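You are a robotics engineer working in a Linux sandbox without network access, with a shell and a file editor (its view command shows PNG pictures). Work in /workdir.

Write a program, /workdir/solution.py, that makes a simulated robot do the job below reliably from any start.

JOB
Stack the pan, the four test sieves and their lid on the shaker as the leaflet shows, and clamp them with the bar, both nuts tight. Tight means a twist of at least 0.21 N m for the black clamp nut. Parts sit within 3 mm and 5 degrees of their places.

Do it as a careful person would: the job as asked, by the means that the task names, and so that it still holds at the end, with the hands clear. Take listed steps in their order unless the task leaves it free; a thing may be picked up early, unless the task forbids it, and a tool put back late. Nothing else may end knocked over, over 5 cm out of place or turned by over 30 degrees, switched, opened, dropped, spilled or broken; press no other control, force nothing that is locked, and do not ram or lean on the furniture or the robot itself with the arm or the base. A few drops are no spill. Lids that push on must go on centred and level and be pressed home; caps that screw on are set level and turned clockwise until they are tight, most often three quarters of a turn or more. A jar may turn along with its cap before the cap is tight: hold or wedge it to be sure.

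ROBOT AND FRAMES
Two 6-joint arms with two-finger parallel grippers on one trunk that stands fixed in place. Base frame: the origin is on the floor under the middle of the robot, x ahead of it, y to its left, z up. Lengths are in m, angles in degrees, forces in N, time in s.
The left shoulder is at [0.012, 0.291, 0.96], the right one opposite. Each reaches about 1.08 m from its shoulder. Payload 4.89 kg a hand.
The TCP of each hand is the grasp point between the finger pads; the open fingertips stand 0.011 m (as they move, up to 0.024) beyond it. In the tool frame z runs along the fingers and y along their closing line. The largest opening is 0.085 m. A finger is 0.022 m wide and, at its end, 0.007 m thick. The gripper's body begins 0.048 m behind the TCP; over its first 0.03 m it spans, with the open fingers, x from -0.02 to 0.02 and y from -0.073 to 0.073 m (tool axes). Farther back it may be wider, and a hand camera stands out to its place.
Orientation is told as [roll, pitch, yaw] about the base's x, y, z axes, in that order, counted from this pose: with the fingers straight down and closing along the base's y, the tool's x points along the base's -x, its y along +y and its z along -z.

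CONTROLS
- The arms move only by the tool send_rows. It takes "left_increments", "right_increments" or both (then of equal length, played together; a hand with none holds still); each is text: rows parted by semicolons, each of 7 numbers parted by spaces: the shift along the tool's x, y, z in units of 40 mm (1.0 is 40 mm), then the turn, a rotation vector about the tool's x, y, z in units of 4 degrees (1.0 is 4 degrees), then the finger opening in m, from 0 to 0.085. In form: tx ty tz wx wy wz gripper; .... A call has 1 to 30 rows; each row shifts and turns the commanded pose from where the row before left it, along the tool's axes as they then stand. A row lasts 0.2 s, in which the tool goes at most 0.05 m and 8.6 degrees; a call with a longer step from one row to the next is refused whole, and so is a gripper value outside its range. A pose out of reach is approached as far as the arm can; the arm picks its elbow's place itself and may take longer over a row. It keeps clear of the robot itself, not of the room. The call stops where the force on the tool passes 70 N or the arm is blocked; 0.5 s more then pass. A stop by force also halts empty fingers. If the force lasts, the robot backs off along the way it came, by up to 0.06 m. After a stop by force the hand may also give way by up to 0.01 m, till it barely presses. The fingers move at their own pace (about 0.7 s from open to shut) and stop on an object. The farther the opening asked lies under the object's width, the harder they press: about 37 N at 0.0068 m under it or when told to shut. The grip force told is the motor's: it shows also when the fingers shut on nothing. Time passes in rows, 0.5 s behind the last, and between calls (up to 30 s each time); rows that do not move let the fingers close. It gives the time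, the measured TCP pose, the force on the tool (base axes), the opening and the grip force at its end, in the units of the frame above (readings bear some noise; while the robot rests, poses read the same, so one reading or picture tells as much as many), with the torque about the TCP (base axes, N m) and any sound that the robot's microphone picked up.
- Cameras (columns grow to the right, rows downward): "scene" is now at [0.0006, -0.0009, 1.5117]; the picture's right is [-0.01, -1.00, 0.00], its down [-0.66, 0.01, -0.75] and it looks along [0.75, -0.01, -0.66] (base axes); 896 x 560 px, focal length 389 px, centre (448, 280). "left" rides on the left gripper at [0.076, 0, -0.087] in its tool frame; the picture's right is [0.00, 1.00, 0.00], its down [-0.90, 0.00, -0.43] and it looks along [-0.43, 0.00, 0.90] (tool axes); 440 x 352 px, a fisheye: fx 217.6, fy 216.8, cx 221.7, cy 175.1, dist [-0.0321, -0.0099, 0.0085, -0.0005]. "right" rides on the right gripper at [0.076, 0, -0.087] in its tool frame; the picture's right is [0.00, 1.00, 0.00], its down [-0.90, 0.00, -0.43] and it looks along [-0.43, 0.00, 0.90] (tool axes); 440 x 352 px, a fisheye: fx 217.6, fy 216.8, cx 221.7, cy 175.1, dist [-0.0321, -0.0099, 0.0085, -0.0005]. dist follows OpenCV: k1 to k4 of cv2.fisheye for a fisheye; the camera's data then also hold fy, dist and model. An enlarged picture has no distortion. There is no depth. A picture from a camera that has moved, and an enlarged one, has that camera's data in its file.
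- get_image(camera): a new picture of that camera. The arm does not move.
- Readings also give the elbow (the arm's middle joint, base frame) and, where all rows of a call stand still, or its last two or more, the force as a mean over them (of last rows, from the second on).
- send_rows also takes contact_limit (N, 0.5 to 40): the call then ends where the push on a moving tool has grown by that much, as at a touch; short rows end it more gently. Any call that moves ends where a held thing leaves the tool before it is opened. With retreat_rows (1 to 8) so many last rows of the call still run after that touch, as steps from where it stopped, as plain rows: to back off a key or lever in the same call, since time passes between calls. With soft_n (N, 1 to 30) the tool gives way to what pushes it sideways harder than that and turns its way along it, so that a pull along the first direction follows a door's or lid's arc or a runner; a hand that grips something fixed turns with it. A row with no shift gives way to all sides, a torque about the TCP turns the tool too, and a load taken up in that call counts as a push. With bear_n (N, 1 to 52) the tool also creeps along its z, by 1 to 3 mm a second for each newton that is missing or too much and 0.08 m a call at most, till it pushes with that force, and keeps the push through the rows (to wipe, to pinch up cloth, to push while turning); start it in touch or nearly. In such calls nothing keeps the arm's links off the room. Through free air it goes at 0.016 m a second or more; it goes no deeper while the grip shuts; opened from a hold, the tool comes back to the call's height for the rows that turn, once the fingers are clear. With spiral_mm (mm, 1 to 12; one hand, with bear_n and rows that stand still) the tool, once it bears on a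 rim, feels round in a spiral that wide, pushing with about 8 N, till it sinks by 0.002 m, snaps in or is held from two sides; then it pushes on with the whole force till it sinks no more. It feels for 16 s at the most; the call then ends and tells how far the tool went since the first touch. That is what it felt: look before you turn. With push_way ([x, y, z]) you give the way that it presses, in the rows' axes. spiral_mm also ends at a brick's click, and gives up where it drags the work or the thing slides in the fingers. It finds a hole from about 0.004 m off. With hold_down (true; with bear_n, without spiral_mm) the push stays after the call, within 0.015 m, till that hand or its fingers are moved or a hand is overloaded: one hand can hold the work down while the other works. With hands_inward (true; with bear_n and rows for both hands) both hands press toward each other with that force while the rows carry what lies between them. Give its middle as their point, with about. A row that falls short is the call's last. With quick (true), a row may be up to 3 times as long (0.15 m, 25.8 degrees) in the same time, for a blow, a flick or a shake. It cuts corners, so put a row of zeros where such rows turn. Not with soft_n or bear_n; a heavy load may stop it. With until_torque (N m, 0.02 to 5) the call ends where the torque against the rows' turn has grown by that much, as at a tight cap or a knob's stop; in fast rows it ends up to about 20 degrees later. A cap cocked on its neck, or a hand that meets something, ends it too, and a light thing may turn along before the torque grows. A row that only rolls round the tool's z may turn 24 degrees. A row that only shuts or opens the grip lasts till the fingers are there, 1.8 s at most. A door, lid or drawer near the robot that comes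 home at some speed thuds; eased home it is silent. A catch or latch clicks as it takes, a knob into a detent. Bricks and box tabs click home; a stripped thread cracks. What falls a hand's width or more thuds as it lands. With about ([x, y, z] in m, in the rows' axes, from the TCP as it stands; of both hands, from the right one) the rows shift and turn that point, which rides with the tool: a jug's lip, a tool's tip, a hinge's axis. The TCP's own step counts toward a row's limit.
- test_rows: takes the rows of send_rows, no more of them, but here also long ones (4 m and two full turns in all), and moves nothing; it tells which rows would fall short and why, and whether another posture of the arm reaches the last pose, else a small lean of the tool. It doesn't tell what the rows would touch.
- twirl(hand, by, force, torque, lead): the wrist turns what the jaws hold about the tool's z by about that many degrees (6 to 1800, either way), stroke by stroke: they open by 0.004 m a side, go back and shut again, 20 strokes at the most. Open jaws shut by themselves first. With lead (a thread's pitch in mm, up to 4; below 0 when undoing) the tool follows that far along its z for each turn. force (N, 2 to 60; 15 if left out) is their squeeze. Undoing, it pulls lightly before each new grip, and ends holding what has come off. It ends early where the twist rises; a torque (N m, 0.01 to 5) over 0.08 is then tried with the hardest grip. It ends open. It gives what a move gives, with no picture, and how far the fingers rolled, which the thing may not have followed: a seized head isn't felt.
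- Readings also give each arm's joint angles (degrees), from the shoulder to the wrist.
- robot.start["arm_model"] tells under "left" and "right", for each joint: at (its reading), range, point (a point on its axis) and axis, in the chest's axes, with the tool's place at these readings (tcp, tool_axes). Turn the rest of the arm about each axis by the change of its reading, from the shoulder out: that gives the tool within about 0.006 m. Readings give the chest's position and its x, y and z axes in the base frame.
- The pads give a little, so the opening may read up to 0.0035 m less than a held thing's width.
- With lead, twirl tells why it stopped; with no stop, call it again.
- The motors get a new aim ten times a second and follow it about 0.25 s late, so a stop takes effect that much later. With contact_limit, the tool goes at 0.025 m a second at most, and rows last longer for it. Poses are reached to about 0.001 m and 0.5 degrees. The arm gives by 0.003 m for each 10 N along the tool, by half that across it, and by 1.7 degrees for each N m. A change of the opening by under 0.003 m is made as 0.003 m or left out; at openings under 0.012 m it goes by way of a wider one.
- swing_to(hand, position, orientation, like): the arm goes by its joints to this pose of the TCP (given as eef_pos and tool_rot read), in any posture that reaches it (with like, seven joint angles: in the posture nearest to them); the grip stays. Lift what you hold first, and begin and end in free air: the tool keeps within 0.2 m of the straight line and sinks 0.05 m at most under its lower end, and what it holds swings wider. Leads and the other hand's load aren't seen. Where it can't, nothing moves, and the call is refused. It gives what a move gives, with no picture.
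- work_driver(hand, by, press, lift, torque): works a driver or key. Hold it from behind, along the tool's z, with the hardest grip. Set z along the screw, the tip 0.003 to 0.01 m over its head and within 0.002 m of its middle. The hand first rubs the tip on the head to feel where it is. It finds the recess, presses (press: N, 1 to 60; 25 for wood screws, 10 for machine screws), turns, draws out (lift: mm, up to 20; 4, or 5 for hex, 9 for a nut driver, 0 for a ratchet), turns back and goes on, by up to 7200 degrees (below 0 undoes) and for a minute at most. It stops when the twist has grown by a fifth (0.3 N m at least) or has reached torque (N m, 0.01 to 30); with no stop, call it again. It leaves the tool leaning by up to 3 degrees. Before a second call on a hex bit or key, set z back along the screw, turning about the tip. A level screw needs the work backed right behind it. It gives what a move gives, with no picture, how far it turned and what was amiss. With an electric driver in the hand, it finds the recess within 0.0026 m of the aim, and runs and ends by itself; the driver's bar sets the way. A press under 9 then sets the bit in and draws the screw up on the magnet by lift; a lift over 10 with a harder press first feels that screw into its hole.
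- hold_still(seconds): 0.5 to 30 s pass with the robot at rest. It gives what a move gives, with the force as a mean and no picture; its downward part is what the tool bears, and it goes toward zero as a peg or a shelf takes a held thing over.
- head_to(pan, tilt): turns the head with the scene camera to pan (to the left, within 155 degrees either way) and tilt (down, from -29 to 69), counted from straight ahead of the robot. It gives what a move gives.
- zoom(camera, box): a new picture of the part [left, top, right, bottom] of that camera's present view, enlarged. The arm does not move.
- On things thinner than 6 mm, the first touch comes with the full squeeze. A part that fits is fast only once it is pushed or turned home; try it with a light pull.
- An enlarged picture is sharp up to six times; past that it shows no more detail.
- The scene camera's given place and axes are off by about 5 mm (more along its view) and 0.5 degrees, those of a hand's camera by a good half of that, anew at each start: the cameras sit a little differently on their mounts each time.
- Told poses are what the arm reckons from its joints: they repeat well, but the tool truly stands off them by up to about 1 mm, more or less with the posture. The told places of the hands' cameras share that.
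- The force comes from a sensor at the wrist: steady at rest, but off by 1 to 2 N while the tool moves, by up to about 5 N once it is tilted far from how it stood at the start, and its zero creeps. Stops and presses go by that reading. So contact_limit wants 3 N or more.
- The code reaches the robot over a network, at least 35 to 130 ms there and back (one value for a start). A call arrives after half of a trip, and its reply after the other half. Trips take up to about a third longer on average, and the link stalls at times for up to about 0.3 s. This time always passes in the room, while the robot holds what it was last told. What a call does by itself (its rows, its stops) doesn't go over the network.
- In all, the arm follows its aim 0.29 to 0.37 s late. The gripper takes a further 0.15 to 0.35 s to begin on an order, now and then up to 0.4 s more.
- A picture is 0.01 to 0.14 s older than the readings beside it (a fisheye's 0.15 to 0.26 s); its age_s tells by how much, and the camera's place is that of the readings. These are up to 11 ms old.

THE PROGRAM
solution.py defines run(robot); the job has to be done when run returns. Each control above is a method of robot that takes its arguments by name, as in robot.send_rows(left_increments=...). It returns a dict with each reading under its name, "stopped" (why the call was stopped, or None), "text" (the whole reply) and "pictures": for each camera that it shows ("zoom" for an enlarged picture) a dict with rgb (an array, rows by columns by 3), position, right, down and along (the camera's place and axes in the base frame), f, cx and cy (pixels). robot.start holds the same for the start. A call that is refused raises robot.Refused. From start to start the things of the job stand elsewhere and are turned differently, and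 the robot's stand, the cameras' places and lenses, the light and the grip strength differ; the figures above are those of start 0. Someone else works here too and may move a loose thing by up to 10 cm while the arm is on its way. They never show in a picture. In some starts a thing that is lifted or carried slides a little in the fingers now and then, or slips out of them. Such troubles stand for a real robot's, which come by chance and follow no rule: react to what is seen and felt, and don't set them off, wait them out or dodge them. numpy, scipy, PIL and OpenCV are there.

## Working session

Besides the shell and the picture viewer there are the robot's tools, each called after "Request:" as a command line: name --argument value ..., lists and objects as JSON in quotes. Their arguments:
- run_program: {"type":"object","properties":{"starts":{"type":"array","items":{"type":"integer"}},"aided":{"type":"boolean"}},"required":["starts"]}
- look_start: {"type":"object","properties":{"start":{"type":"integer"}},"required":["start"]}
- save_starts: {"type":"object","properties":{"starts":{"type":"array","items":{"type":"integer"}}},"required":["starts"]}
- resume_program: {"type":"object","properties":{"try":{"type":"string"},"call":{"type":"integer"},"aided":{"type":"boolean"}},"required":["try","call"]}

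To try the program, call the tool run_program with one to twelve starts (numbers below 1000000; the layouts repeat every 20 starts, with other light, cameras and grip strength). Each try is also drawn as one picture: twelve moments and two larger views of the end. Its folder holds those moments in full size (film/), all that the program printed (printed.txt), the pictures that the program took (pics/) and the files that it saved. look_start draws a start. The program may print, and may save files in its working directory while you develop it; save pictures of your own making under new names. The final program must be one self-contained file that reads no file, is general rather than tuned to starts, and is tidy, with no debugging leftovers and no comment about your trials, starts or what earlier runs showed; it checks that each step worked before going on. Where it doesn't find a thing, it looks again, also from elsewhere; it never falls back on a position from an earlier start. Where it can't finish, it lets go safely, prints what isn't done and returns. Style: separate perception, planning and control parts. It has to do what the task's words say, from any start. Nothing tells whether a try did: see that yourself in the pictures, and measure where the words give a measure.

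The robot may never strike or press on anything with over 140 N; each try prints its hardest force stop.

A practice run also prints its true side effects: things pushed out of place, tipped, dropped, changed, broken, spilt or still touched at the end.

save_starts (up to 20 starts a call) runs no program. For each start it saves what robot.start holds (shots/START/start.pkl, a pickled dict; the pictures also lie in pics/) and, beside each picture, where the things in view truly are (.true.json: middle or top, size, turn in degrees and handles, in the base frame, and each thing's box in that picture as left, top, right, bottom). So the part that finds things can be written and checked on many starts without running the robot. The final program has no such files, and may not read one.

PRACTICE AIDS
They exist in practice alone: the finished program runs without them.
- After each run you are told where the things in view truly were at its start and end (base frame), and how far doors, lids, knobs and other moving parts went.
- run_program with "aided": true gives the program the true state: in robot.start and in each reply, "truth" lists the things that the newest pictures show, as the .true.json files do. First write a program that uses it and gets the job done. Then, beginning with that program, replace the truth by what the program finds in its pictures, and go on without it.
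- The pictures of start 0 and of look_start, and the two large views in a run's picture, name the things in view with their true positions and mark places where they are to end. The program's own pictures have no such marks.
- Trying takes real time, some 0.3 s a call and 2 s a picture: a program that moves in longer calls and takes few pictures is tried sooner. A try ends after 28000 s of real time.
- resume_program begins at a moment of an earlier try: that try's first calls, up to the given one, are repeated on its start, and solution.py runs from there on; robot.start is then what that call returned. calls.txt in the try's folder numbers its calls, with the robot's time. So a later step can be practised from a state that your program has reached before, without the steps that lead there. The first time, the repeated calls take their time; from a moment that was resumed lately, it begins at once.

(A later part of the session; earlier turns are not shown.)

```bash
cd /workdir; cat src/a_model.py src/b_see.py
```

```text
"""Stack the pan, the sieves and the lid on the shaker and clamp them with the bar and two nuts."""

import itertools
from dataclasses import dataclass, field

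import cv2
import numpy as np
from scipy.ndimage import gaussian_filter1d
from scipy.optimize import least_squares
from scipy.spatial.transform import Rotation

# ======================================================================================
# The things of the job and the robot (m, degrees, N)
# ======================================================================================

SIEVES = ("blue", "green", "yellow", "red")
STACK = ("pan",) + SIEVES + ("lid",)

BENCH_HEIGHT = 0.74

RIM_OUTER, RIM_INNER, RIM_HEIGHT, FOOT_HEIGHT = 0.0525, 0.0495, 0.032, 0.007
LID_HEIGHT, KNOB_RADIUS, KNOB_HEIGHT = 0.010, 0.009, 0.024
BAR_HALF, BAR_HEIGHT, BAR_HOLE, BAR_WINDOW = (0.019, 0.092), 0.010, 0.005, 0.012
REST_HALF, REST_HEIGHT = (0.026, 0.070), 0.013
NUT_RADIUS, NUT_BORE, NUT_HEIGHT, HUB_HEIGHT = 0.016, 0.0045, 0.017, 0.005

PLATE_HEIGHT, PLATE_HALF, PLATE_THICKNESS = 0.0525, (0.0616, 0.0916), 0.008
BODY_HALF = (0.078, 0.108)
RING_INNER, RING_OUTER, RING_HEIGHT = 0.050, 0.055, 0.0053
ROD_OFFSET, ROD_RADIUS, ROD_LENGTH = 0.074, 0.004, 0.1645

SIDE = {"left": 1, "right": -1}
ARM_BASE = np.array([0.06, 0.42, 0.96])
UPPER_ARM, FOREARM, WRIST_ASIDE, WRIST_AHEAD, WRIST_TO_TCP = 0.425, 0.392, 0.134, 0.100, 0.242
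FINGER_HALF_WIDTH, FULLY_OPEN = 0.011, 0.085
CAMERA_PLACE, CAMERA_AXIS = np.array([0.076, 0.0, -0.087]), np.array([-0.43, 0.0, 0.903])

X, Y, Z = np.eye(3)
FINGERS_DOWN = np.diag([-1.0, 1.0, -1.0])


class Trouble(Exception):
    """A step did not work."""


def turned(rotation_vector):
    return Rotation.from_rotvec(rotation_vector, degrees=True).as_matrix()


def turn_of(matrix):
    return Rotation.from_matrix(matrix).as_rotvec(degrees=True)


def unit(vectors):
    return vectors / np.maximum(np.linalg.norm(vectors, axis=-1, keepdims=True), 1e-12)


def spokes(count):
    """Level unit vectors all round."""
    angles = np.linspace(0, 2 * np.pi, count, endpoint=False)
    return np.column_stack([np.cos(angles), np.sin(angles), np.zeros(count)])


def wrapped(angle, period=360.0):
    return (angle + period / 2) % period - period / 2


def fingertip(opening):
    """How far the fingertips stand beyond the TCP."""
    return float(np.interp(opening, [0.003, 0.03, 0.05, 0.07, 0.085], [0.0242, 0.0237, 0.021, 0.0163, 0.011]))


@dataclass
class Pose:
    """A frame in the base frame. A part's frame lies in the middle of its top face, z up."""

    position: np.ndarray
    axes: np.ndarray = field(default_factory=lambda: np.eye(3))

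    def __matmul__(self, other):
        return Pose(self.outward(other.position), self.axes @ other.axes)

    def inverse(self):
        return Pose(-self.position @ self.axes, self.axes.T)

    def outward(self, points):
        return np.asarray(points) @ self.axes.T + self.position

    def inward(self, points):
        return (np.asarray(points) - self.position) @ self.axes

    def shifted(self, shift):
        return Pose(self.position + shift, self.axes)

    def turned_about(self, point, rotation_vector):
        matrix = turned(rotation_vector)
        return Pose(point + matrix @ (self.position - point), matrix @ self.axes)

    @property
    def yaw(self):
        return np.degrees(np.arctan2(-self.axes[0, 1], self.axes[1, 1]))

    @property
    def lean(self):
        return np.degrees(np.arccos(np.clip(self.axes[2, 2], -1, 1)))


def tool_axes(angles):
    """The tool's axes for [roll, pitch, yaw], one triple or many."""
    return Rotation.from_euler("xyz", angles, degrees=True).as_matrix() @ FINGERS_DOWN


def tool_angles(axes):
    return Rotation.from_matrix(axes @ FINGERS_DOWN).as_euler("xyz", degrees=True)


def tilted_tool(yaw, tilt):
    """Tool axes with a level closing line and the fingers tilted toward the direction yaw."""
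    return tool_axes([0.0, -tilt, yaw])


# ======================================================================================
# Perception
# ======================================================================================


class View:
    """A picture with its camera, and the hand that may stand in its way."""

    def __init__(self, picture, mount, bias, hand=None, opening=FULLY_OPEN):
        self.picture, self.hand, self.opening = picture, hand, opening
        self.rgb = cv2.GaussianBlur(np.float32(picture["rgb"]), (0, 0), 0.7)
        left, _, right = np.linalg.svd(np.column_stack([picture[k] for k in ("right", "down", "along")]))
        self.told = Pose(np.array(picture["position"]) + bias, left @ right)
        self.camera = self.told @ mount

    def project(self, points, camera=None):
        """Pixel places of points in the base frame."""
        x, y, z = np.moveaxis((camera or self.camera).inward(points), -1, 0)
        lens = self.picture
        if lens.get("model") == "fisheye":
            off_axis = np.maximum(np.hypot(x, y), 1e-9)
            angle = np.arctan2(off_axis, z)
            scale = angle * np.polyval([*lens["dist"][::-1], 1.0], angle**2) / off_axis
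        else:
            scale = 1 / np.maximum(z, 1e-4)
        return np.stack([lens["cx"] + lens["f"] * x * scale, lens["cy"] + lens.get("fy", lens["f"]) * y * scale], -1) - 0.5

    def read(self, pixels):
        """Colours at pixel places (rows of them); NaN outside the picture."""
        return cv2.remap(self.rgb, np.float32(pixels), None, cv2.INTER_LINEAR, borderValue=(np.nan,) * 3)

    def hidden(self, points):
        """Which points the camera's own gripper covers."""
        covered = np.zeros(points.shape[:-1], bool)
        if self.hand is None:
            return covered
        eye, points = self.hand.inward(self.camera.position), self.hand.inward(points)
        gap, tip = self.opening / 2, fingertip(self.opening)
        for depth in (0.019, 0.012, 0.0, -0.012):
            share = (eye[0] - depth) / np.maximum(eye[0] - points[..., 0], 1e-6)
            y = np.abs(eye[1] + share * (points[..., 1] - eye[1]))
            z = eye[2] + share * (points[..., 2] - eye[2])
            finger = (z < tip + 0.002) & (y > gap - 0.001) & (y < gap + 0.016) & (abs(depth) < 0.015)
            linkage = (z < tip - 0.036) & (y > gap - 0.004) & (y < gap + 0.02 + 1.3 * (tip - 0.036 - z))
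            covered |= (share < 1) & (y < 0.078) & (finger | linkage | (z < -0.046))
        return covered


class Outline:
    """Edge points of a thing in its own frame. Each has the edge's direction, a direction across it and
    whether the picture grows brighter (1), darker (-1) or just differs (0) that way."""

    def __init__(self):
        self.table = np.zeros((0, 10))

    def add(self, points, along, across, sign, where=slice(None)):
        columns = np.broadcast_arrays(points, along, across)
        self.table = np.vstack([self.table, np.column_stack([*columns, np.full(len(points), sign)])[where]])

    def circle(self, middle, radius, sign, count, where=slice(None)):
        out = spokes(count)
        self.add(middle + radius * out, np.cross(Z, out), out, sign, where)

    def line(self, start, end, across, sign, count):
        self.add(np.linspace(start, end, count), unit(end - start), across, sign)

    def seen_in(self, view, pose):
        """The points with their pixel places, the unit vectors across the edges there, and the signs."""
        points, along, across = self.table[:, :3], self.table[:, 3:6], self.table[:, 6:9]
        pixels = view.project(pose.outward(points))
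        normal = unit((view.project(pose.outward(points + 1e-4 * along)) - pixels)[:, ::-1] * [1, -1])
        normal *= np.sign(np.sum((view.project(pose.outward(points + 1e-4 * across)) - pixels) * normal, 1))[:, None]
        keep = ~view.hidden(pose.outward(points)) & np.isfinite(view.read(pixels[None])[0, :, 0])
        return points[keep], pixels[keep], normal[keep], self.table[keep, 9]


def shaker_outline(eye):
    """The empty shaker as seen from eye; its frame lies in the middle of the plate."""
    outline = Outline()
    for out, along, reach, length in ((X, Y, *PLATE_HALF), (Y, X, *PLATE_HALF[::-1])):
        for side in (out, -out):
            slope = (eye @ side - reach) / eye[2]
            if slope > -0.65:
                middle = side * reach - Z * PLATE_THICKNESS * (slope > 0)
                outline.line(middle - 0.9 * length * along, middle + 0.9 * length * along, side, 1, 30)
    slope = (spokes(72) @ eye - RING_INNER) / eye[2]
    outline.circle(RING_HEIGHT * Z, RING_INNER, 1, 72, slope < -0.25)
    outline.circle(RING_HEIGHT * Z, RING_OUTER, -1, 72, slope > 0.25)
    for foot in (ROD_OFFSET * Y, -ROD_OFFSET * Y):
        aside = unit(np.cross(Z, eye - foot))
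        for side in (aside, -aside):
            edge = foot + side * ROD_RADIUS
            outline.line(edge + 0.05 * Z, edge + (ROD_LENGTH - 0.006) * Z, side, 1, 25)
    return outline


def contrast(change, signs):
    """How well colour changes across edges agree with the signs that those edges should have."""
    return np.where(signs == 0, np.linalg.norm(change, axis=-1) / np.sqrt(3), signs * change.mean(-1))


def nearest_edges(view, pixels, normal, signs, reach):
    """For each point, the clearest edge within reach pixels across it, and whether there is one."""
    steps = np.arange(-reach - 2, reach + 2.01, 0.25)
    profiles = view.read(pixels[:, None] + steps[:, None] * normal[:, None])
    slopes = 4 * gaussian_filter1d(profiles, 2, axis=1, order=1, mode="nearest")
    strength = np.nan_to_num(contrast(slopes, signs[:, None]) / (profiles.mean(-1) + 25))
    peak = np.zeros(strength.shape, bool)
    peak[:, 8:-8] = (strength[:, 8:-8] > strength[:, 7:-9]) & (strength[:, 8:-8] >= strength[:, 9:-7])
    merit = np.where(peak & (strength > 0.015), np.sqrt(np.abs(strength)) / (1 + (steps / reach) ** 2), 0)
    best = merit.argmax(1)
    return pixels + steps[best, None] * normal, merit.max(1) > 0


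@dataclass
class Fit:
    pose: Pose
    mount: Pose
    support: float


def stepped(pose, step):
    return pose @ Pose(step[:3], turned(step[3:]))


def fit_outline(views, outline_from, pose, freedom, reaches, mount_freedom=None):
    """Move pose (and, if it is free, the camera's mount) till the outline lies on the pictures' edges.

    A freedom is how far each of three shifts and three turns may be expected to go; reaches are in m.
    """
    mount = views[0].told.inverse() @ views[0].camera
    scale = np.concatenate([freedom, np.zeros(6) if mount_freedom is None else mount_freedom])
    free, state, support = np.flatnonzero(scale), np.zeros(12), 0.0

    def placed(values):
        state[free] = values
        return stepped(pose, state[:6] * scale[:6]), stepped(mount, state[6:] * scale[6:])

    def misses(values):
        thing, camera = placed(values)
        return np.concatenate([np.sum((v.project(thing.outward(p), v.told @ camera) - e) * n, 1) for v, p, e, n in matches])

    for reach in reaches:
        thing, camera = placed(state[free])
        matches, count, softness = [], 0, 0.5
        for view in views:
            view.camera = view.told @ camera
            eye = thing.inward(view.camera.position)
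            points, pixels, normal, signs = outline_from(eye).seen_in(view, thing)
            if len(points):
                span = max(2.0, reach * view.picture["f"] / np.linalg.norm(eye))
                edges, found = nearest_edges(view, pixels, normal, signs, span)
                matches.append((view, points[found], edges[found], normal[found]))
                count, softness = count + len(points), max(softness, span / 5)
        if sum(len(match[1]) for match in matches) < 12:
            return Fit(pose, mount, 0.0)

        def costs(values):
            miss = misses(values) / softness
            return np.concatenate([np.sign(miss) * np.sqrt(np.log1p(miss**2)), values])

        values = least_squares(costs, state[free], max_nfev=25).x
        support = np.sum(np.abs(misses(values)) < 1.0) / count
    return Fit(*placed(state[free]), support)
```

```bash
cd /workdir; cat src/c_plan.py src/d_act.py
```

```text
# ======================================================================================
# Planning
# ======================================================================================


@dataclass(frozen=True)
class Kind:
    """How one kind of part is shaped and held."""

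    half: tuple  # the plan is this rectangle, widened all round by radius
    radius: float
    height: float
    grip_points: tuple  # where the pads meet it, in its own frame
    grip_yaw: float
    grip_depth: float  # how far the fingertips may go under a grip point
    width: float  # between the pads
    opening: float  # of the fingers on their way to it
    most_tilt: int
    hover: float  # height over its seat from which it is lowered


WALL = (RIM_OUTER + RIM_INNER) / 2
RING = Kind((0, 0), RIM_OUTER, RIM_HEIGHT, ((0, WALL, -0.009), (0, -WALL, -0.009)), 0, 0.0095, 0.0032, 0.024, 30, 0.020)
LID = Kind((0, 0), RIM_OUTER, LID_HEIGHT, ((0, 0, 0.012),), 0, 0.0095, 0.018, 0.045, 55, 0.020)
BAR = Kind(BAR_HALF, 0, BAR_HEIGHT, ((0, 0, -0.005),), 90, 0.0045, 0.038, 0.060, 30, 0.042)
NUT = Kind((0, 0), NUT_RADIUS, NUT_HEIGHT, ((0, 0, -0.006),), 0, 0.008, 0.032, 0.050, 35, 0.012)


def kind_of(name):
    return {"lid": LID, "bar": BAR, "nut": NUT}.get(name.split()[0], RING)


@dataclass
class Solid:
    """An obstacle: an upright prism under pose, with a rounded rectangle for its plan."""

    pose: Pose
    half: tuple
    radius: float
    height: float
    handled: bool = False  # the fingers are meant to come close to it

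    def distance(self, points):
        local = self.pose.inward(points)
        dx, dy = np.abs(local[..., 0]) - self.half[0], np.abs(local[..., 1]) - self.half[1]
        aside = np.hypot(np.maximum(dx, 0), np.maximum(dy, 0)) + np.minimum(np.maximum(dx, dy), 0) - self.radius
        above = np.abs(local[..., 2] + self.height / 2) - self.height / 2
        return np.hypot(np.maximum(aside, 0), np.maximum(above, 0)) + np.minimum(np.maximum(aside, above), 0)


def part_solids(name, pose, handled=False):
    kind = kind_of(name)
    solids = [Solid(pose, kind.half, kind.radius, kind.height, handled)]
    if kind is LID:
        solids.append(Solid(pose.shifted(KNOB_HEIGHT * Z), (0, 0), KNOB_RADIUS, KNOB_HEIGHT, handled))
    return solids


def fixed_solids(shaker, handled=False):
    """The bench, the shaker, and the back of the bench with the leaflet and the jars."""

    def at(x, y, z):
        return shaker @ Pose(np.array([x, y, z]))

    return [
        Solid(at(0.2, 0, -PLATE_HEIGHT), (0.55, 0.9), 0, 0.1, handled),
        Solid(at(0, 0, -PLATE_THICKNESS), BODY_HALF, 0, PLATE_HEIGHT),
        Solid(at(0, 0, RING_HEIGHT), PLATE_HALF, 0, PLATE_HEIGHT, handled),
        Solid(at(0, ROD_OFFSET, ROD_LENGTH), (0, 0), ROD_RADIUS, ROD_LENGTH),
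        Solid(at(0, -ROD_OFFSET, ROD_LENGTH), (0, 0), ROD_RADIUS, ROD_LENGTH),
        Solid(at(0.39, 0.31, 0.25), (0.2, 0.3), 0, 0.4),
        Solid(at(0.48, -0.3, 0.1), (0.2, 0.3), 0, 0.2),
    ]


def finger_balls(opening):
    gap, tip = opening / 2 + 0.007, fingertip(opening)
    return np.array([(x, y, tip - back, 0.008) for x in (-0.004, 0.004) for y in (-gap, gap) for back in (0.008, 0.026)])


def hand_balls(opening):
    """Balls (x, y, z, radius) in the tool frame that cover the gripper behind its fingers."""
    gap, tip = opening / 2, fingertip(opening)
    linkage = [(gap + 0.012, tip - 0.048, 0.015), (gap / 2 + 0.036, tip - 0.072, 0.016), (gap / 4 + 0.046, -0.08, 0.018)]
    balls = [(0, side * y, z, radius) for side in (-1, 1) for y, z, radius in linkage]
    balls += [(0, 0, -0.065, 0.024), (0.08, 0, -0.097, 0.027), (0.052, 0, -0.128, 0.025), (0, 0, -WRIST_TO_TCP, 0.058)]
    return np.array(balls + [(0, 0, z, 0.044) for z in (-0.105, -0.135, -0.165, -0.195)])


def load_balls(name, hold):
    """Balls in the tool frame that cover a held part."""
    kind = kind_of(name)
    radius = min(kind.height / 2, 0.008)
    if kind is BAR:
        plan = np.array([(x, y, 0) for x in (-0.014, 0.014) for y in np.linspace(-0.087, 0.087, 15)])
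    else:
        plan = np.vstack([spokes(20) * (kind.radius - radius), spokes(6) * kind.radius / 2.5])
    middles = np.vstack([plan - depth * Z for depth in {radius, kind.height - radius}])
    return np.column_stack([hold.outward(middles), np.full(len(middles), radius)])


def arm_posture(hand, positions, axes):
    """For tool poses: the span from shoulder to wrist, the last joint's angle, and points along the forearm."""
    side = SIDE[hand]
    base = ARM_BASE * [1, side, 1]
    pointing = axes[:, :, 2]
    wrist = positions - WRIST_TO_TCP * pointing - base
    bearing = np.arctan2(wrist[:, 1], wrist[:, 0])
    bearing += side * np.arcsin(np.minimum(1, WRIST_ASIDE / np.hypot(wrist[:, 0], wrist[:, 1])))
    ahead = np.column_stack([np.cos(bearing), np.sin(bearing), np.zeros(len(bearing))])
    left = np.cross(Z, ahead)
    link = unit(np.cross(pointing, left))
    inner_wrist = wrist - WRIST_AHEAD * link
    out, up = np.sum(inner_wrist * ahead, 1), inner_wrist[:, 2]
    span = np.hypot(out, up)
    rise = np.arctan2(up, out) + np.arccos(np.clip((span**2 + UPPER_ARM**2 - FOREARM**2) / (2 * span * UPPER_ARM), -1, 1))
    elbow = UPPER_ARM * (np.cos(rise)[:, None] * ahead + np.sin(rise)[:, None] * Z)
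    end = out[:, None] * ahead + up[:, None] * Z
    forearm = [inner_wrist, (inner_wrist + end) / 2] + [end + share * (elbow - end) for share in (0, 0.2, 0.4)]
    roll = np.degrees(np.arctan2(-np.sum(link * axes[:, :, 1], 1), -np.sum(link * axes[:, :, 0], 1)))
    return span, roll, np.stack(forearm, 1) + base


def strain(hand, positions, axes, solids, opening, load=None):
    """How awkward tool poses are: 0 with room to spare, infinite out of reach or in collision."""
    span, roll, forearm = arm_posture(hand, positions, axes)
    fingers = finger_balls(opening)
    balls = np.vstack([fingers, hand_balls(opening)] + ([] if load is None else [load]))
    middles = np.concatenate([positions[:, None] + np.einsum("nij,bj->nbi", axes, balls[:, :3]), forearm], 1)
    radii = np.concatenate([balls[:, 3], np.full(forearm.shape[1], 0.058)])
    room = np.full(len(positions), np.inf)
    for solid in solids:
        first = len(fingers) if solid.handled else 0
        room = np.minimum(room, np.min(solid.distance(middles[:, first:]) - radii[first:], 1))
    cost = (np.maximum(span - 0.785, 0) / 0.015) ** 2 + (np.maximum(0.022 - room, 0) / 0.008) ** 2
    cost += (np.maximum(np.abs(roll) - 120, 0) / 50) ** 2
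    return np.where((span < 0.8155) & (span > 0.25) & (np.abs(roll) < 169) & (room > 0.002), cost, np.inf)


def strain_of(hand, poses, solids, opening, load=None):
    return strain(hand, np.array([p.position for p in poses]), np.array([p.axes for p in poses]), solids, opening, load)


def grasp_in_part(kind, point, tilt):
    """The tool's pose in a part's frame when it holds the part at point."""
    axes = tilted_tool(kind.grip_yaw, tilt)
    slant = np.radians(abs(tilt))
    inset = (kind.grip_depth - (FINGER_HALF_WIDTH - 0.001) * np.sin(slant)) / np.cos(slant)
    return Pose(np.array(point) - axes[:, 2] * (fingertip(kind.width) - inset), axes)


def spun(pose, yaw):
    """A level pose at the same place, with this yaw."""
    return Pose(pose.position, turned(yaw * Z))


def turn_strains(hand, kind, pose, yaws, grasp, rise, solids):
    """The strain of holding a part at pose and rise over it, for each yaw of the part."""
    turns = turned(np.outer(yaws, Z))
    positions, axes = pose.position + turns @ grasp.position, turns @ grasp.axes
    return np.maximum(*(strain(hand, positions + up * Z, axes, solids, kind.opening) for up in (0, rise)))


@dataclass
class Grip:
    """A way to take a part to its seat: the hand, its pose in the part's frame, and the part's yaw at both ends."""

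    hand: str
    grasp: Pose
    pick_yaw: float
    seat_yaw: float
    cost: float


APPROACH = 0.045
HALF_STROKE = 45


def plan_grip(name, pose, seat, pick_solids, seat_solids, hands=tuple(SIDE)):
    """The easiest grip that serves both at the part's place and at its seat."""
    kind = kind_of(name)
    all_round = np.arange(-180, 180, 7.5)
    pick_yaws, seat_yaws = (wrapped(p.yaw + np.array([0, 180])) if kind is BAR else all_round for p in (pose, seat))
    best = Grip("", pose, 0, 0, np.inf)
    tilts = sorted(range(-kind.most_tilt, kind.most_tilt + 1, 5), key=abs)
    for tilt, hand, point in itertools.product(tilts, hands, kind.grip_points):
        cost = (tilt / 15) ** 2
        if cost >= best.cost:
            break
        grasp = grasp_in_part(kind, point, tilt)
        picks = turn_strains(hand, kind, pose, pick_yaws, grasp, APPROACH, pick_solids)
        if cost + picks.min() >= best.cost:
            continue
        seats = turn_strains(hand, kind, seat, seat_yaws, grasp, kind.hover, seat_solids)
        if kind is NUT:
            steps = int(HALF_STROKE / 7.5)
            seats = np.max([np.roll(seats, step) for step in range(-steps, steps + 1)], 0)
        costs = cost + picks[:, None] + seats + (wrapped(pick_yaws[:, None] - seat_yaws) / 120) ** 2
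        pick, place = np.unravel_index(costs.argmin(), costs.shape)
        if costs[pick, place] < best.cost:
            best = Grip(hand, grasp, pick_yaws[pick], seat_yaws[place], costs[pick, place])
    if not np.isfinite(best.cost):
        raise Trouble(f"no hand can take the {name} to its place")
    return best


def unwound_angles(hand, pose):
    """A tool pose's [roll, pitch, yaw], with the yaw counted as the last joint winds."""
    angles = tool_angles(pose.axes)
    offset = pose.position - ARM_BASE * [1, SIDE[hand], 1]
    expected = np.degrees(np.arctan2(offset[1], offset[0])) + arm_posture(hand, pose.position[None], pose.axes[None])[1][0]
    angles[2] = expected + wrapped(angles[2] - expected)
    return angles


def sampled(corners, step, turn):
    """Points (x, y, z, roll, pitch, yaw) along straight legs through corners, without the first corner."""
    legs = []
    for start, end in zip(corners, corners[1:]):
        count = max(np.linalg.norm(end[:3] - start[:3]) / step, np.abs(end[3:] - start[3:]).sum() / turn, 1)
        legs.append(np.linspace(start, end, int(np.ceil(count)) + 1)[1:])
    return np.vstack(legs)


def plan_route(hand, start, goal, solids, opening, load=None):
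    """Corners of a short, clear way between two tool poses; it rises or draws back near its ends as needed."""
    first, last = (np.concatenate([p.position, unwound_angles(hand, p)]) for p in (start, goal))
    detours = [np.array([-back, 0, up, 0, 0, 0]) for back in (0, 0.06, 0.13, 0.22) for up in (0, 0.03, 0.07, 0.13, 0.22)]
    routes = [np.array([first, first + a, last + b, last]) for a in detours for b in detours]
    lengths = [np.linalg.norm(np.diff(route[:, :3], axis=0), axis=1).sum() for route in routes]
    ends = strain_of(hand, [start, goal], solids, opening, load)
    allowed = np.max(ends[np.isfinite(ends)], initial=0)
    best, best_cost = None, np.inf
    for index in np.argsort(lengths):
        if lengths[index] >= best_cost:
            break
        points = sampled(routes[index], 0.01, 6)
        points = points[np.linalg.norm(points[:, :3] - first[:3], axis=1) > (0 if np.isfinite(ends[0]) else 0.025)]
        costs = strain(hand, points[:, :3], tool_axes(points[:, 3:]), solids, opening, load) if len(points) else np.zeros(1)
        cost = lengths[index] + 0.002 * costs.sum() + 0.1 * max(costs.max() - allowed, 0)
        if cost < best_cost:
            best, best_cost = routes[index], cost
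    if best is None:
        raise Trouble(f"no clear way for the {hand} hand")
    return best


def viewpoint(hand, target, yaw, tilt, distance, solids):
    """A tool pose from which the camera looks at target, drawn toward the shoulder as far as the reach needs."""
    axes = tilted_tool(yaw, tilt)
    ideal = Pose(target - axes @ (CAMERA_PLACE + distance * CAMERA_AXIS), axes)
    inward = unit((ARM_BASE * [1, SIDE[hand], 1] - ideal.position) * [1, 1, 0])
    shifts = [back * inward + up * Z for back in np.arange(0, 0.16, 0.015) for up in (0, 0.03, 0.06)]
    costs = strain_of(hand, [ideal.shifted(shift) for shift in shifts], solids, FULLY_OPEN)
    costs += np.linalg.norm(shifts, axis=1) / 0.03
    if not np.isfinite(costs.min()):
        raise Trouble(f"the {hand} hand cannot get a view")
    return ideal.shifted(shifts[costs.argmin()])


# ======================================================================================
# Control
# ======================================================================================


class Camera:
    """A camera, with the corrections that calibration has found for it."""

    def __init__(self, robot, name):
        self.robot, self.name = robot, name
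        self.mount, self.bias = Pose(np.zeros(3)), np.zeros(3)

    def view_of(self, picture):
        return View(picture, self.mount, self.bias)

    def wide(self):
        return self.view_of(self.robot.get_image(camera=self.name)["pictures"][self.name])

    def expected(self):
        """The whole view as the camera stands now, without a new picture."""
        return self.view_of(self.robot.start["pictures"][self.name])

    def enlarged(self, points):
        """A close view that holds these points."""
        whole = self.expected()
        size = np.array(whole.rgb.shape[1::-1])
        pixels = whole.project(points)
        low, high = np.clip(pixels.min(0), 0, size - 24), np.clip(pixels.max(0), 0, size)
        box = [int(v) for v in (*low, *np.maximum(high + 1, low + 24).clip(0, size))]
        return self.view_of(self.robot.zoom(camera=self.name, box=box)["pictures"]["zoom"])


class Arm(Camera):
    """One arm with its gripper and its camera."""

    def __init__(self, robot, name):
        super().__init__(robot, name)
        self.reply, self.opening = robot.start, FULLY_OPEN
        self.aim = self.pose
        self.camera_in_tool = self.pose.inverse() @ Camera.view_of(self, robot.start["pictures"][name]).told

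    def reading(self, what):
        return np.array(self.reply[f"{self.name}_{what}"], float)

    @property
    def pose(self):
        return Pose(self.reading("eef_pos") + self.bias, tool_axes(self.reading("tool_rot")))

    @property
    def width(self):
        return float(self.reading("width"))

    def view_of(self, picture):
        return View(picture, self.mount, self.bias, self.pose, self.width)

    def expected(self):
        view = super().expected()
        view.camera = self.pose @ self.camera_in_tool @ self.mount
        return view

    def follow(self, poses, **options):
        """Send the tool through poses, a row each; tell why it was stopped, if it was."""
        for first in range(0, len(poses), 30):
            rows = []
            for pose in poses[first : first + 30]:
                step, self.aim = self.aim.inverse() @ pose, pose
                rows.append(" ".join(f"{v:.5f}" for v in (*step.position / 0.04, *turn_of(step.axes) / 4, self.opening)))
            self.reply = self.robot.send_rows(**{f"{self.name}_increments": ";".join(rows)}, **options)
            if self.reply["stopped"]:
                self.aim = self.pose
                return self.reply["stopped"]
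        return None

    def straight(self, goal, step=0.02, turn=4.0, rest=1, **options):
        """Go to goal in a straight line, and stand there for rest rows."""
        shift, twist = goal.position - self.aim.position, turn_of(goal.axes @ self.aim.axes.T)
        count = int(np.ceil(max(np.linalg.norm(shift) / step, np.linalg.norm(twist) / turn, 1)))
        shares = [*np.linspace(0, 1, count + 1)[1:], *[1.0] * rest]
        return self.follow([Pose(self.aim.position + s * shift, turned(s * twist) @ self.aim.axes) for s in shares], **options)

    def travel(self, goal, solids, load=None):
        """Go to goal round the obstacles."""
        corners = plan_route(self.name, self.aim, goal, solids, max(self.opening, self.width), load)
        points = sampled(corners, *((0.035, 8) if load is None else (0.025, 6)))
        stopped = self.follow([Pose(point[:3], tool_axes(point[3:])) for point in points] + [goal] * 2)
        self.trim_aim()
        if stopped:
            raise Trouble(f"the {self.name} arm was {stopped}")

    def trim_aim(self):
        """In free air the tool stands within its resolution of the commanded pose."""
        pose = self.pose
        shift = np.clip(self.aim.position - pose.position, -0.0007, 0.0007)
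        twist = np.clip(turn_of(self.aim.axes @ pose.axes.T), -0.35, 0.35)
        self.aim = Pose(pose.position + shift, turned(twist) @ pose.axes)

    def set_opening(self, opening):
        self.opening = opening
        return self.follow([self.aim])

    def felt(self, seconds=0.5):
        """The mean force on the resting tool."""
        self.reply = self.robot.hold_still(seconds=seconds)
        return self.reading("force")
```

```bash
cd /workdir; cat dev/build.sh dev/dbg.py dev/lib.py dev/mont.py dev/e5.py dev/e6.py
```

```text
#!/bin/bash
cd /workdir
if [ -z "$1" ]; then cat src/*.py > solution.py; else cat src/*.py dev/dbg.py "$@" > solution.py; fi
python3 -c "compile(open('solution.py').read(),'solution.py','exec')"


import pickle as _pk, time as _time
from PIL import Image as _Im
np.set_printoptions(precision=4,suppress=True,linewidth=200)
_log=open('log.txt','w')
def say(*a): print(*a,file=_log,flush=True)
class Spy:
    def __init__(s,r): s.r=r;s.start=r.start;s.Refused=r.Refused;s.n=0;s.truth=r.start.get('truth');s.last=None
    def __getattr__(s,name):
        def call(**kw):
            t=getattr(s.r,name)(**kw);s.n+=1
            if t.get('truth') is not None: s.truth=t['truth']
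            if name in('send_rows','hold_still','twirl'):
                h='left' if 'left_increments' in kw else 'right' if 'right_increments' in kw else kw.get('hand',s.last or 'left');s.last=h
                rows=kw.get(h+'_increments','');o={k:v for k,v in kw.items() if 'increments' not in k}
                say(' #%d %.1f %s %s n%d'%(s.n,t['clock'],name[:4],h[0],len(rows.split(';'))),o or '',t[h+'_eef_pos'],t[h+'_tool_rot'],'F',t[h+'_force'],'T',t[h+'_torque'],'w',t[h+'_width'],t[h+'_grip_force'],
                    ' | '.join(l[:200] for l in t['text'].split('\n') if not l.startswith(('left','right','chest','head','clock'))))
            return t
        return call
def keep(view,name,**extra):
    _Im.fromarray(view.picture['rgb']).save(name+'.png')
    _pk.dump(dict(picture={k:v for k,v in view.picture.items() if k!='rgb'},camera=(view.camera.position,view.camera.axes),hand=view.hand and (view.hand.position,view.hand.axes),opening=view.opening,**extra),open(name+'.pk','wb'))
TRUE={'steel catch pan':'pan','sieve lid':'lid','clamp bar':'bar','black clamp nut':'nut','bar rest':'rest'}
def true_parts(truth):
    out={}
    for t in truth:
        n=TRUE.get(t['name'],t['name'].split()[0]);top=t['foot_top_z'][1]
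        if n=='lid': top-=KNOB_HEIGHT
        if n=='nut': n='nut 2' if 'nut 1' in out else 'nut 1'
        out[n]=Pose(np.array([*t['centre'][:2],top]),turned([0,0,t['yaw']+90]))
    return out
import glob,pickle,json,sys,os,time
from PIL import Image
exec(''.join(open(f).read() for f in sorted(glob.glob('/workdir/src/*.py'))))
np.set_printoptions(precision=4,suppress=True,linewidth=200)
def loadview(path):
    d=pickle.load(open(path+'.pk','rb'));p=dict(d['picture'],rgb=np.array(Image.open(path+'.png').convert('RGB')))
    v=View(p,Pose(np.zeros(3)),np.zeros(3),d['hand'] and Pose(*d['hand']),d['opening']);v.camera=v.told=Pose(*d['camera']);v.d=d;return v
import sys
from PIL import Image
cols=int(sys.argv[1]);w=int(sys.argv[2]);fs=sys.argv[3:]
ims=[Image.open(f).convert('RGB') for f in fs]
ims=[i.resize((w,int(i.height*w/i.width)),Image.LANCZOS) for i in ims]
rows=[ims[i:i+cols] for i in range(0,len(ims),cols)]
W=Image.new('RGB',(cols*w,sum(max(i.height for i in r) for r in rows)));y=0
for r in rows:
    for k,i in enumerate(r): W.paste(i,(k*w,y))
    y+=max(i.height for i in r)
W.save('/workdir/tmp/a.png')
def region(pose,kind,margin=0.012):
    r=(kind.radius or 0.092)+margin
    return np.vstack([pose.outward(spokes(16)*r+z*Z) for z in (0.0,-kind.height)])
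def run(robot):
    robot=Spy(robot);arms={h:Arm(robot,h) for h in SIDE};scene=Camera(robot,'scene')
    park={h:Pose(np.array([0.5,0.58*s,1.12]),tilted_tool(0,0)) for h,s in SIDE.items()}
    for h,a in arms.items(): a.travel(park[h],[])
    keep(scene.wide(),'scene');parts=true_parts(robot.truth);parts.pop('rest',None)
    shaker=Pose(np.array([.88,.05,.7925]))
    box=np.array([(x,y,z) for x in(-.075,.075) for y in(-.105,.105) for z in(0,)]+[(0,y,ROD_LENGTH) for y in(-.08,.08)])
    for h,s in SIDE.items():
        a=arms[h];vs=[]
        for yaw,tilt in((80*s,-15),(20*s,25),(-30*s,10),(-90*s,18)):
            a.travel(viewpoint(h,shaker.position+.03*Z,yaw,tilt,.33,fixed_solids(shaker)),fixed_solids(shaker));vs.append(a.enlarged(shaker.outward(box)));keep(vs[-1],f'cal_{h}{len(vs)}')
        f=fit_outline(vs,shaker_outline,shaker,[.02,.02,.005,0,0,3],[.014,.008,.004,.002,.0015,.001],[.003]*3+[.3]*3)
        say(h,f.pose.position,f.pose.yaw,f.mount.position,turn_of(f.mount.axes),f.support);a.mount=f.mount
        if h=='left': shaker=f.pose
        else: a.bias=shaker.position-f.pose.position;a.aim=a.aim.shifted(a.bias)
        a.travel(park[h],fixed_solids(shaker))
    tops=dict(pan=.032,blue=.057,green=.082,yellow=.107,red=.132,lid=.135,bar=.145)
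    def solids(but=None,handled=False):
        return fixed_solids(shaker,handled)+[s for n,p in parts.items() if n!=but or handled for s in part_solids(n,p,handled and (n==but or n in placed))]
    placed=[];last=None
    for name in list(tops)+['nut 1']:
        kind=kind_of(name)
        if kind is NUT:
            name=max(('nut 1','nut 2'),key=lambda n:parts[n].position[1]);seat=shaker@Pose(np.array([0,ROD_OFFSET,ROD_LENGTH+NUT_HEIGHT]))
        else: seat=shaker@Pose(tops[name]*Z)
        t0=_time.time();g=plan_grip(name,parts[name],seat,solids(name,True),solids(name,True))
        a=arms[g.hand];pick=spun(parts[name],g.pick_yaw).shifted(a.bias)@g.grasp;put=spun(seat,g.seat_yaw)@g.grasp
        say(name,g.hand,'cost %.2f'%g.cost,tool_angles(pick.axes),tool_angles(put.axes),'t %.1f'%(_time.time()-t0))
        if last and last is not a: last.travel(park[last.name],solids())
        last=a;a.opening=kind.opening
        a.travel(pick.shifted(APPROACH*Z),solids());tp=parts[name].shifted(a.bias)
        keep(a.wide(),name[:3]+'_wide',true=tp.position,yaw=tp.yaw);keep(a.enlarged(region(tp,kind)),name[:3]+'_pre',true=tp.position,yaw=tp.yaw)
        a.straight(pick,step=.005,contact_limit=5);a.set_opening(0)
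        hold=a.pose.inverse()@spun(tp,g.pick_yaw)
        a.straight(pick.shifted(APPROACH*Z),step=.012);del parts[name]
        a.travel(put.shifted(kind.hover*Z),solids(),load_balls(name,hold));p=a.pose@hold
        keep(a.enlarged(region(p,kind)),name[:3]+'_held',true=p.position,yaw=p.yaw);say('truth',[t for t in robot.truth if name[:3] in t['name']],p.position)
        put=spun(seat,g.seat_yaw)@hold.inverse()
        a.straight(put.shifted(kind.hover*Z));a.straight(put.shifted((kind.hover-.008)*Z),step=.004,contact_limit=5)
        a.straight(put.shifted(-(.003 if kind is not NUT else .02)*Z),step=.0015,contact_limit=4);a.felt()
        p=a.pose@hold;say('seated at',shaker.inward(p.position))
        if kind is NUT: keep(a.enlarged(region(p,kind)),'nut_on');break
        a.set_opening(kind.opening);a.straight(a.aim.shifted(max(APPROACH,kind.hover)*Z),step=.012)
        keep(a.enlarged(region(p,kind)),name[:3]+'_post',true=p.position,yaw=p.yaw);say('truth',[t for t in robot.truth if name[:3] in t['name']])
        parts[name]=seat;placed.append(name)
    _pk.dump(dict(shaker=(shaker.position,shaker.axes),hold=(hold.position,hold.axes),mount={h:(a.mount.position,a.mount.axes,a.bias) for h,a in arms.items()}),open('state.pk','wb'))
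def run(robot):
    robot.start.setdefault('pictures',{})
    st=_pk.load(open('/workdir/runs/007_start0/state.pk','rb'));robot.start['pictures']=robot.get_image(camera='left')['pictures']
    robot=Spy(robot);a=Arm(robot,'left');a.opening=0;robot.last='left'
    hold=Pose(*st['hold'])
    def tr():
        robot.get_image(camera='left');say('truth',[(t['centre'],t['yaw'],t['tilt'],t['foot_top_z']) for t in robot.truth if 'nut' in t['name'] and t['centre'][2]>.9])
    tr()
    a.straight(a.aim.shifted(np.array([0,0,.003])));a.straight(a.aim.shifted(np.array([0.0005,-.0013,0])))
    a.straight(a.aim.shifted(-.025*Z),step=.001,contact_limit=4);a.felt();tr()
    def stroke(deg,dz,**kw):
        c=(a.aim@hold).position;s=a.aim;n=int(abs(deg)/7.5)
        return a.follow([s.turned_about(c,deg*k/n*Z).shifted(dz*k/n*Z) for k in list(range(1,n+1))+[n]],**kw)
    a.straight(a.aim.shifted(-.001*Z));a.felt();tr()
    for i in range(8):
        stroke(-120,-.0005,until_torque=.15);tr()
        a.set_opening(.042);tr();stroke(120,0);a.set_opening(.028)
```

```bash
cd /workdir; ls runs; ls runs/003_start0 runs/007_start0 | head -100; cat dev/base.py | head -50; python3 dev/mont.py 2 900 runs/003_start0/zl.png runs/003_start0/zr.png runs/003_start9/zl.png runs/003_start9/zr.png
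```

```text
002_start0
003_start0
003_start1
003_start2
003_start3
003_start4
003_start5
003_start6
003_start7
003_start8
003_start9
004_start0
005_start0
006_start0
007_start0
008_start0
runs/003_start0:
calls.txt
film
film.png
leaflet.pk
leaflet.png
log.txt
pics
printed.txt
scene.pk
scene.png
shaker.pk
shaker.png
solution.py
zl.pk
zl.png
zr.pk
zr.png

runs/007_start0:
bar_held.pk
bar_held.png
bar_post.pk
bar_post.png
bar_pre.pk
bar_pre.png
bar_wide.pk
bar_wide.png
blu_held.pk
blu_held.png
blu_post.pk
blu_post.png
blu_pre.pk
blu_pre.png
blu_wide.pk
blu_wide.png
cal_left1.pk
cal_left1.png
cal_left2.pk
cal_left2.png
cal_left3.pk
cal_left3.png
cal_left4.pk
cal_left4.png
cal_right1.pk
cal_right1.png
cal_right2.pk
cal_right2.png
cal_right3.pk
cal_right3.png
cal_right4.pk
cal_right4.png
calls.txt
film
film.png
gre_held.pk
gre_held.png
gre_post.pk
gre_post.png
gre_pre.pk
gre_pre.png
gre_wide.pk
gre_wide.png
lid_held.pk
lid_held.png
lid_post.pk
lid_post.png
lid_pre.pk
lid_pre.png
lid_wide.pk
lid_wide.png
log.txt
nut_held.pk
nut_held.png
nut_on.pk
nut_on.png
nut_pre.pk
nut_pre.png
nut_wide.pk
nut_wide.png
pan_held.pk
pan_held.png
pan_post.pk
pan_post.png
pan_pre.pk
pan_pre.png
pan_wide.pk
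pan_wide.png
pics
printed.txt
red_held.pk
red_held.png
red_post.pk
red_post.png
red_pre.pk
red_pre.png
red_wide.pk
red_wide.png
scene.pk
scene.png
import numpy as np, pickle, cv2
from PIL import Image
from scipy.spatial.transform import Rotation as Rot
R0=np.diag([-1.,1,-1])
def rmat(rpy): return Rot.from_euler('xyz',rpy,degrees=True).as_matrix()@R0
def rv(v): return Rot.from_rotvec(np.asarray(v,float),degrees=True).as_matrix()
def project(pic,P):
    d=np.asarray(P,float)-pic['position']
    x,y,z=d@pic['right'],d@pic['down'],d@pic['along']
    if pic.get('model')=='fisheye':
        r=np.hypot(x,y);th=np.arctan2(r,z);k=pic['dist']
        td=th*(1+k[0]*th**2+k[1]*th**4+k[2]*th**6+k[3]*th**8)
        s=td/np.maximum(r,1e-12)
        return np.stack([pic['cx']+pic['f']*x*s,pic['cy']+pic['fy']*y*s],-1)
    return np.stack([pic['cx']+pic['f']*x/z,pic['cy']+pic['f']*y/z],-1)
def ray(pic,uv):
    uv=np.asarray(uv,float)
    x=(uv[...,0]-pic['cx'])/pic['f'];y=(uv[...,1]-pic['cy'])/pic['f']
    return x[...,None]*pic['right']+y[...,None]*pic['down']+pic['along']
def onz(pic,uv,z):
    d=ray(pic,uv);return pic['position']+d*((z-pic['position'][2])/d[...,2])[...,None]
def ik(hand,p,R):
    s=1 if hand=='left' else -1
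    z=R[:,2];c=np.asarray(p)-0.242*z-np.array([0.06,s*0.42,0.96])
    a=np.arctan2(c[1],c[0])+s*np.arcsin(0.134/np.hypot(c[0],c[1]))
    er=np.array([np.cos(a),np.sin(a),0]);ey=np.array([-np.sin(a),np.cos(a),0])
    u=np.cross(z,ey);u/=np.linalg.norm(u)
    w=c-0.1*u;r,h=w@er,w[2];D=np.hypot(r,h)
    q3=np.arccos(np.clip((D*D-.425**2-.392**2)/(2*.425*.392),-1,1))
    q1=np.arctan2(r,h)-np.arctan2(.392*np.sin(q3),.425+.392*np.cos(q3))
    b=np.arctan2(-u[2],u@er)
    q5=np.arccos(-s*z@ey)
    q6=np.arctan2(np.cross(-u,R[:,0])@z,-u@R[:,0])
    return D,np.degrees([-s*a,q1,q3,q1+q3-b,q5,q6])
class Bot:
    def __init__(s,robot):
        s.r=robot;s.st=robot.start;s.g={'left':0.085,'right':0.085};s.log=open('log.txt','w');s.pics={}
    def say(s,*a): print(*a,file=s.log,flush=True)
    def pose(s,h): return np.array(s.st[h+'_eef_pos']),rmat(s.st[h+'_tool_rot'])
    def rows(s,h,p,Rb,g,step=0.035,turn=7):
        p0,Ra=s.pose(h);p=np.array(p,float)
        w=Rot.from_matrix(Ra.T@Rb).as_rotvec(degrees=True)
        n=int(max(1,np.ceil(np.linalg.norm(p-p0)/step),np.ceil(np.linalg.norm(w)/turn)))
        out=[];R=Ra
        for i in range(n):
            out.append(' '.join('%.5f'%v for v in [*(R.T@(p-p0)/n/0.04),*(w/n/4),g]))
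            R=R@rv(w/n)
        return out
    def go(s,h,p=None,R=None,g=None,step=0.035,turn=7,**kw):
        if g is not None: s.g[h]=g
```

View /workdir/tmp/a.png

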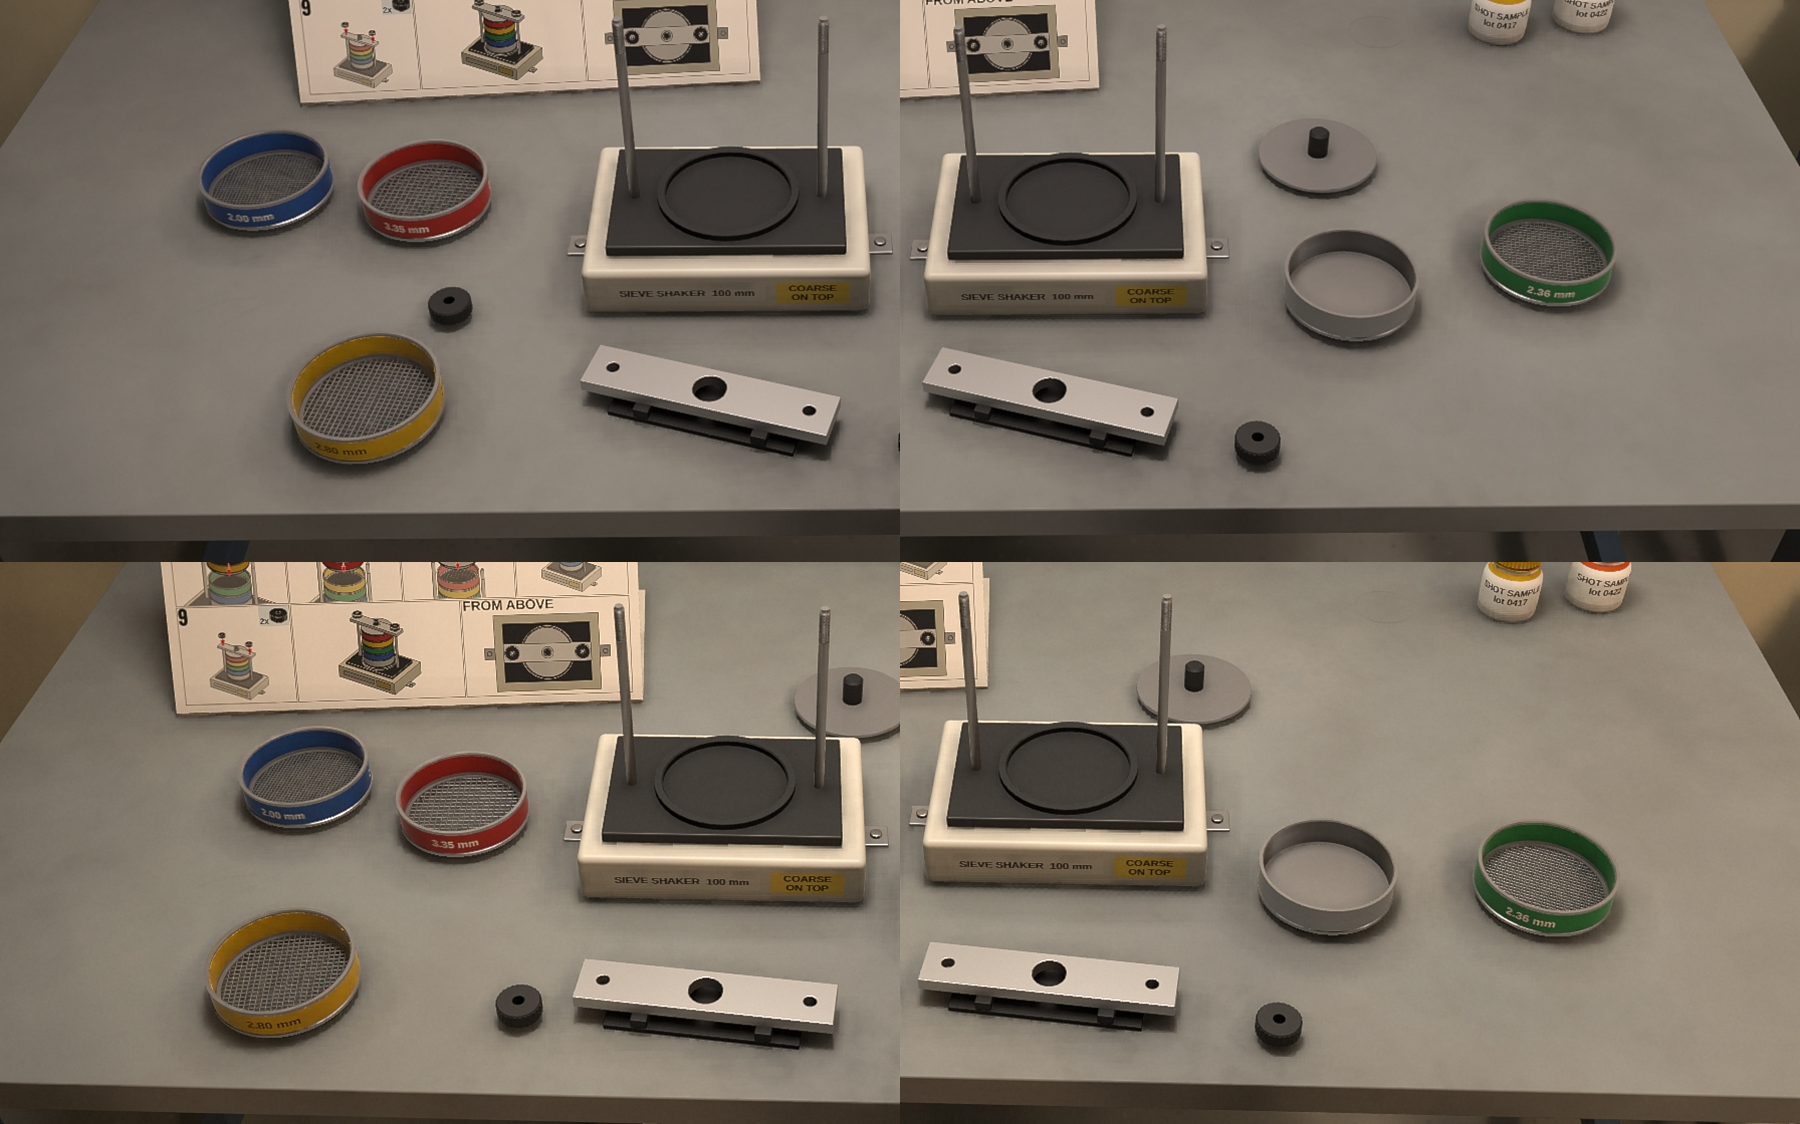

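```bash
cd /workdir/runs/007_start0; python3 ../../dev/mont.py 4 440 pan_wide.png pan_pre.png pan_held.png pan_post.png blu_wide.png blu_pre.png blu_held.png blu_post.png lid_wide.png lid_pre.png lid_held.png lid_post.png bar_wide.png bar_pre.png bar_held.png bar_post.png
```

```text
(no output)
```

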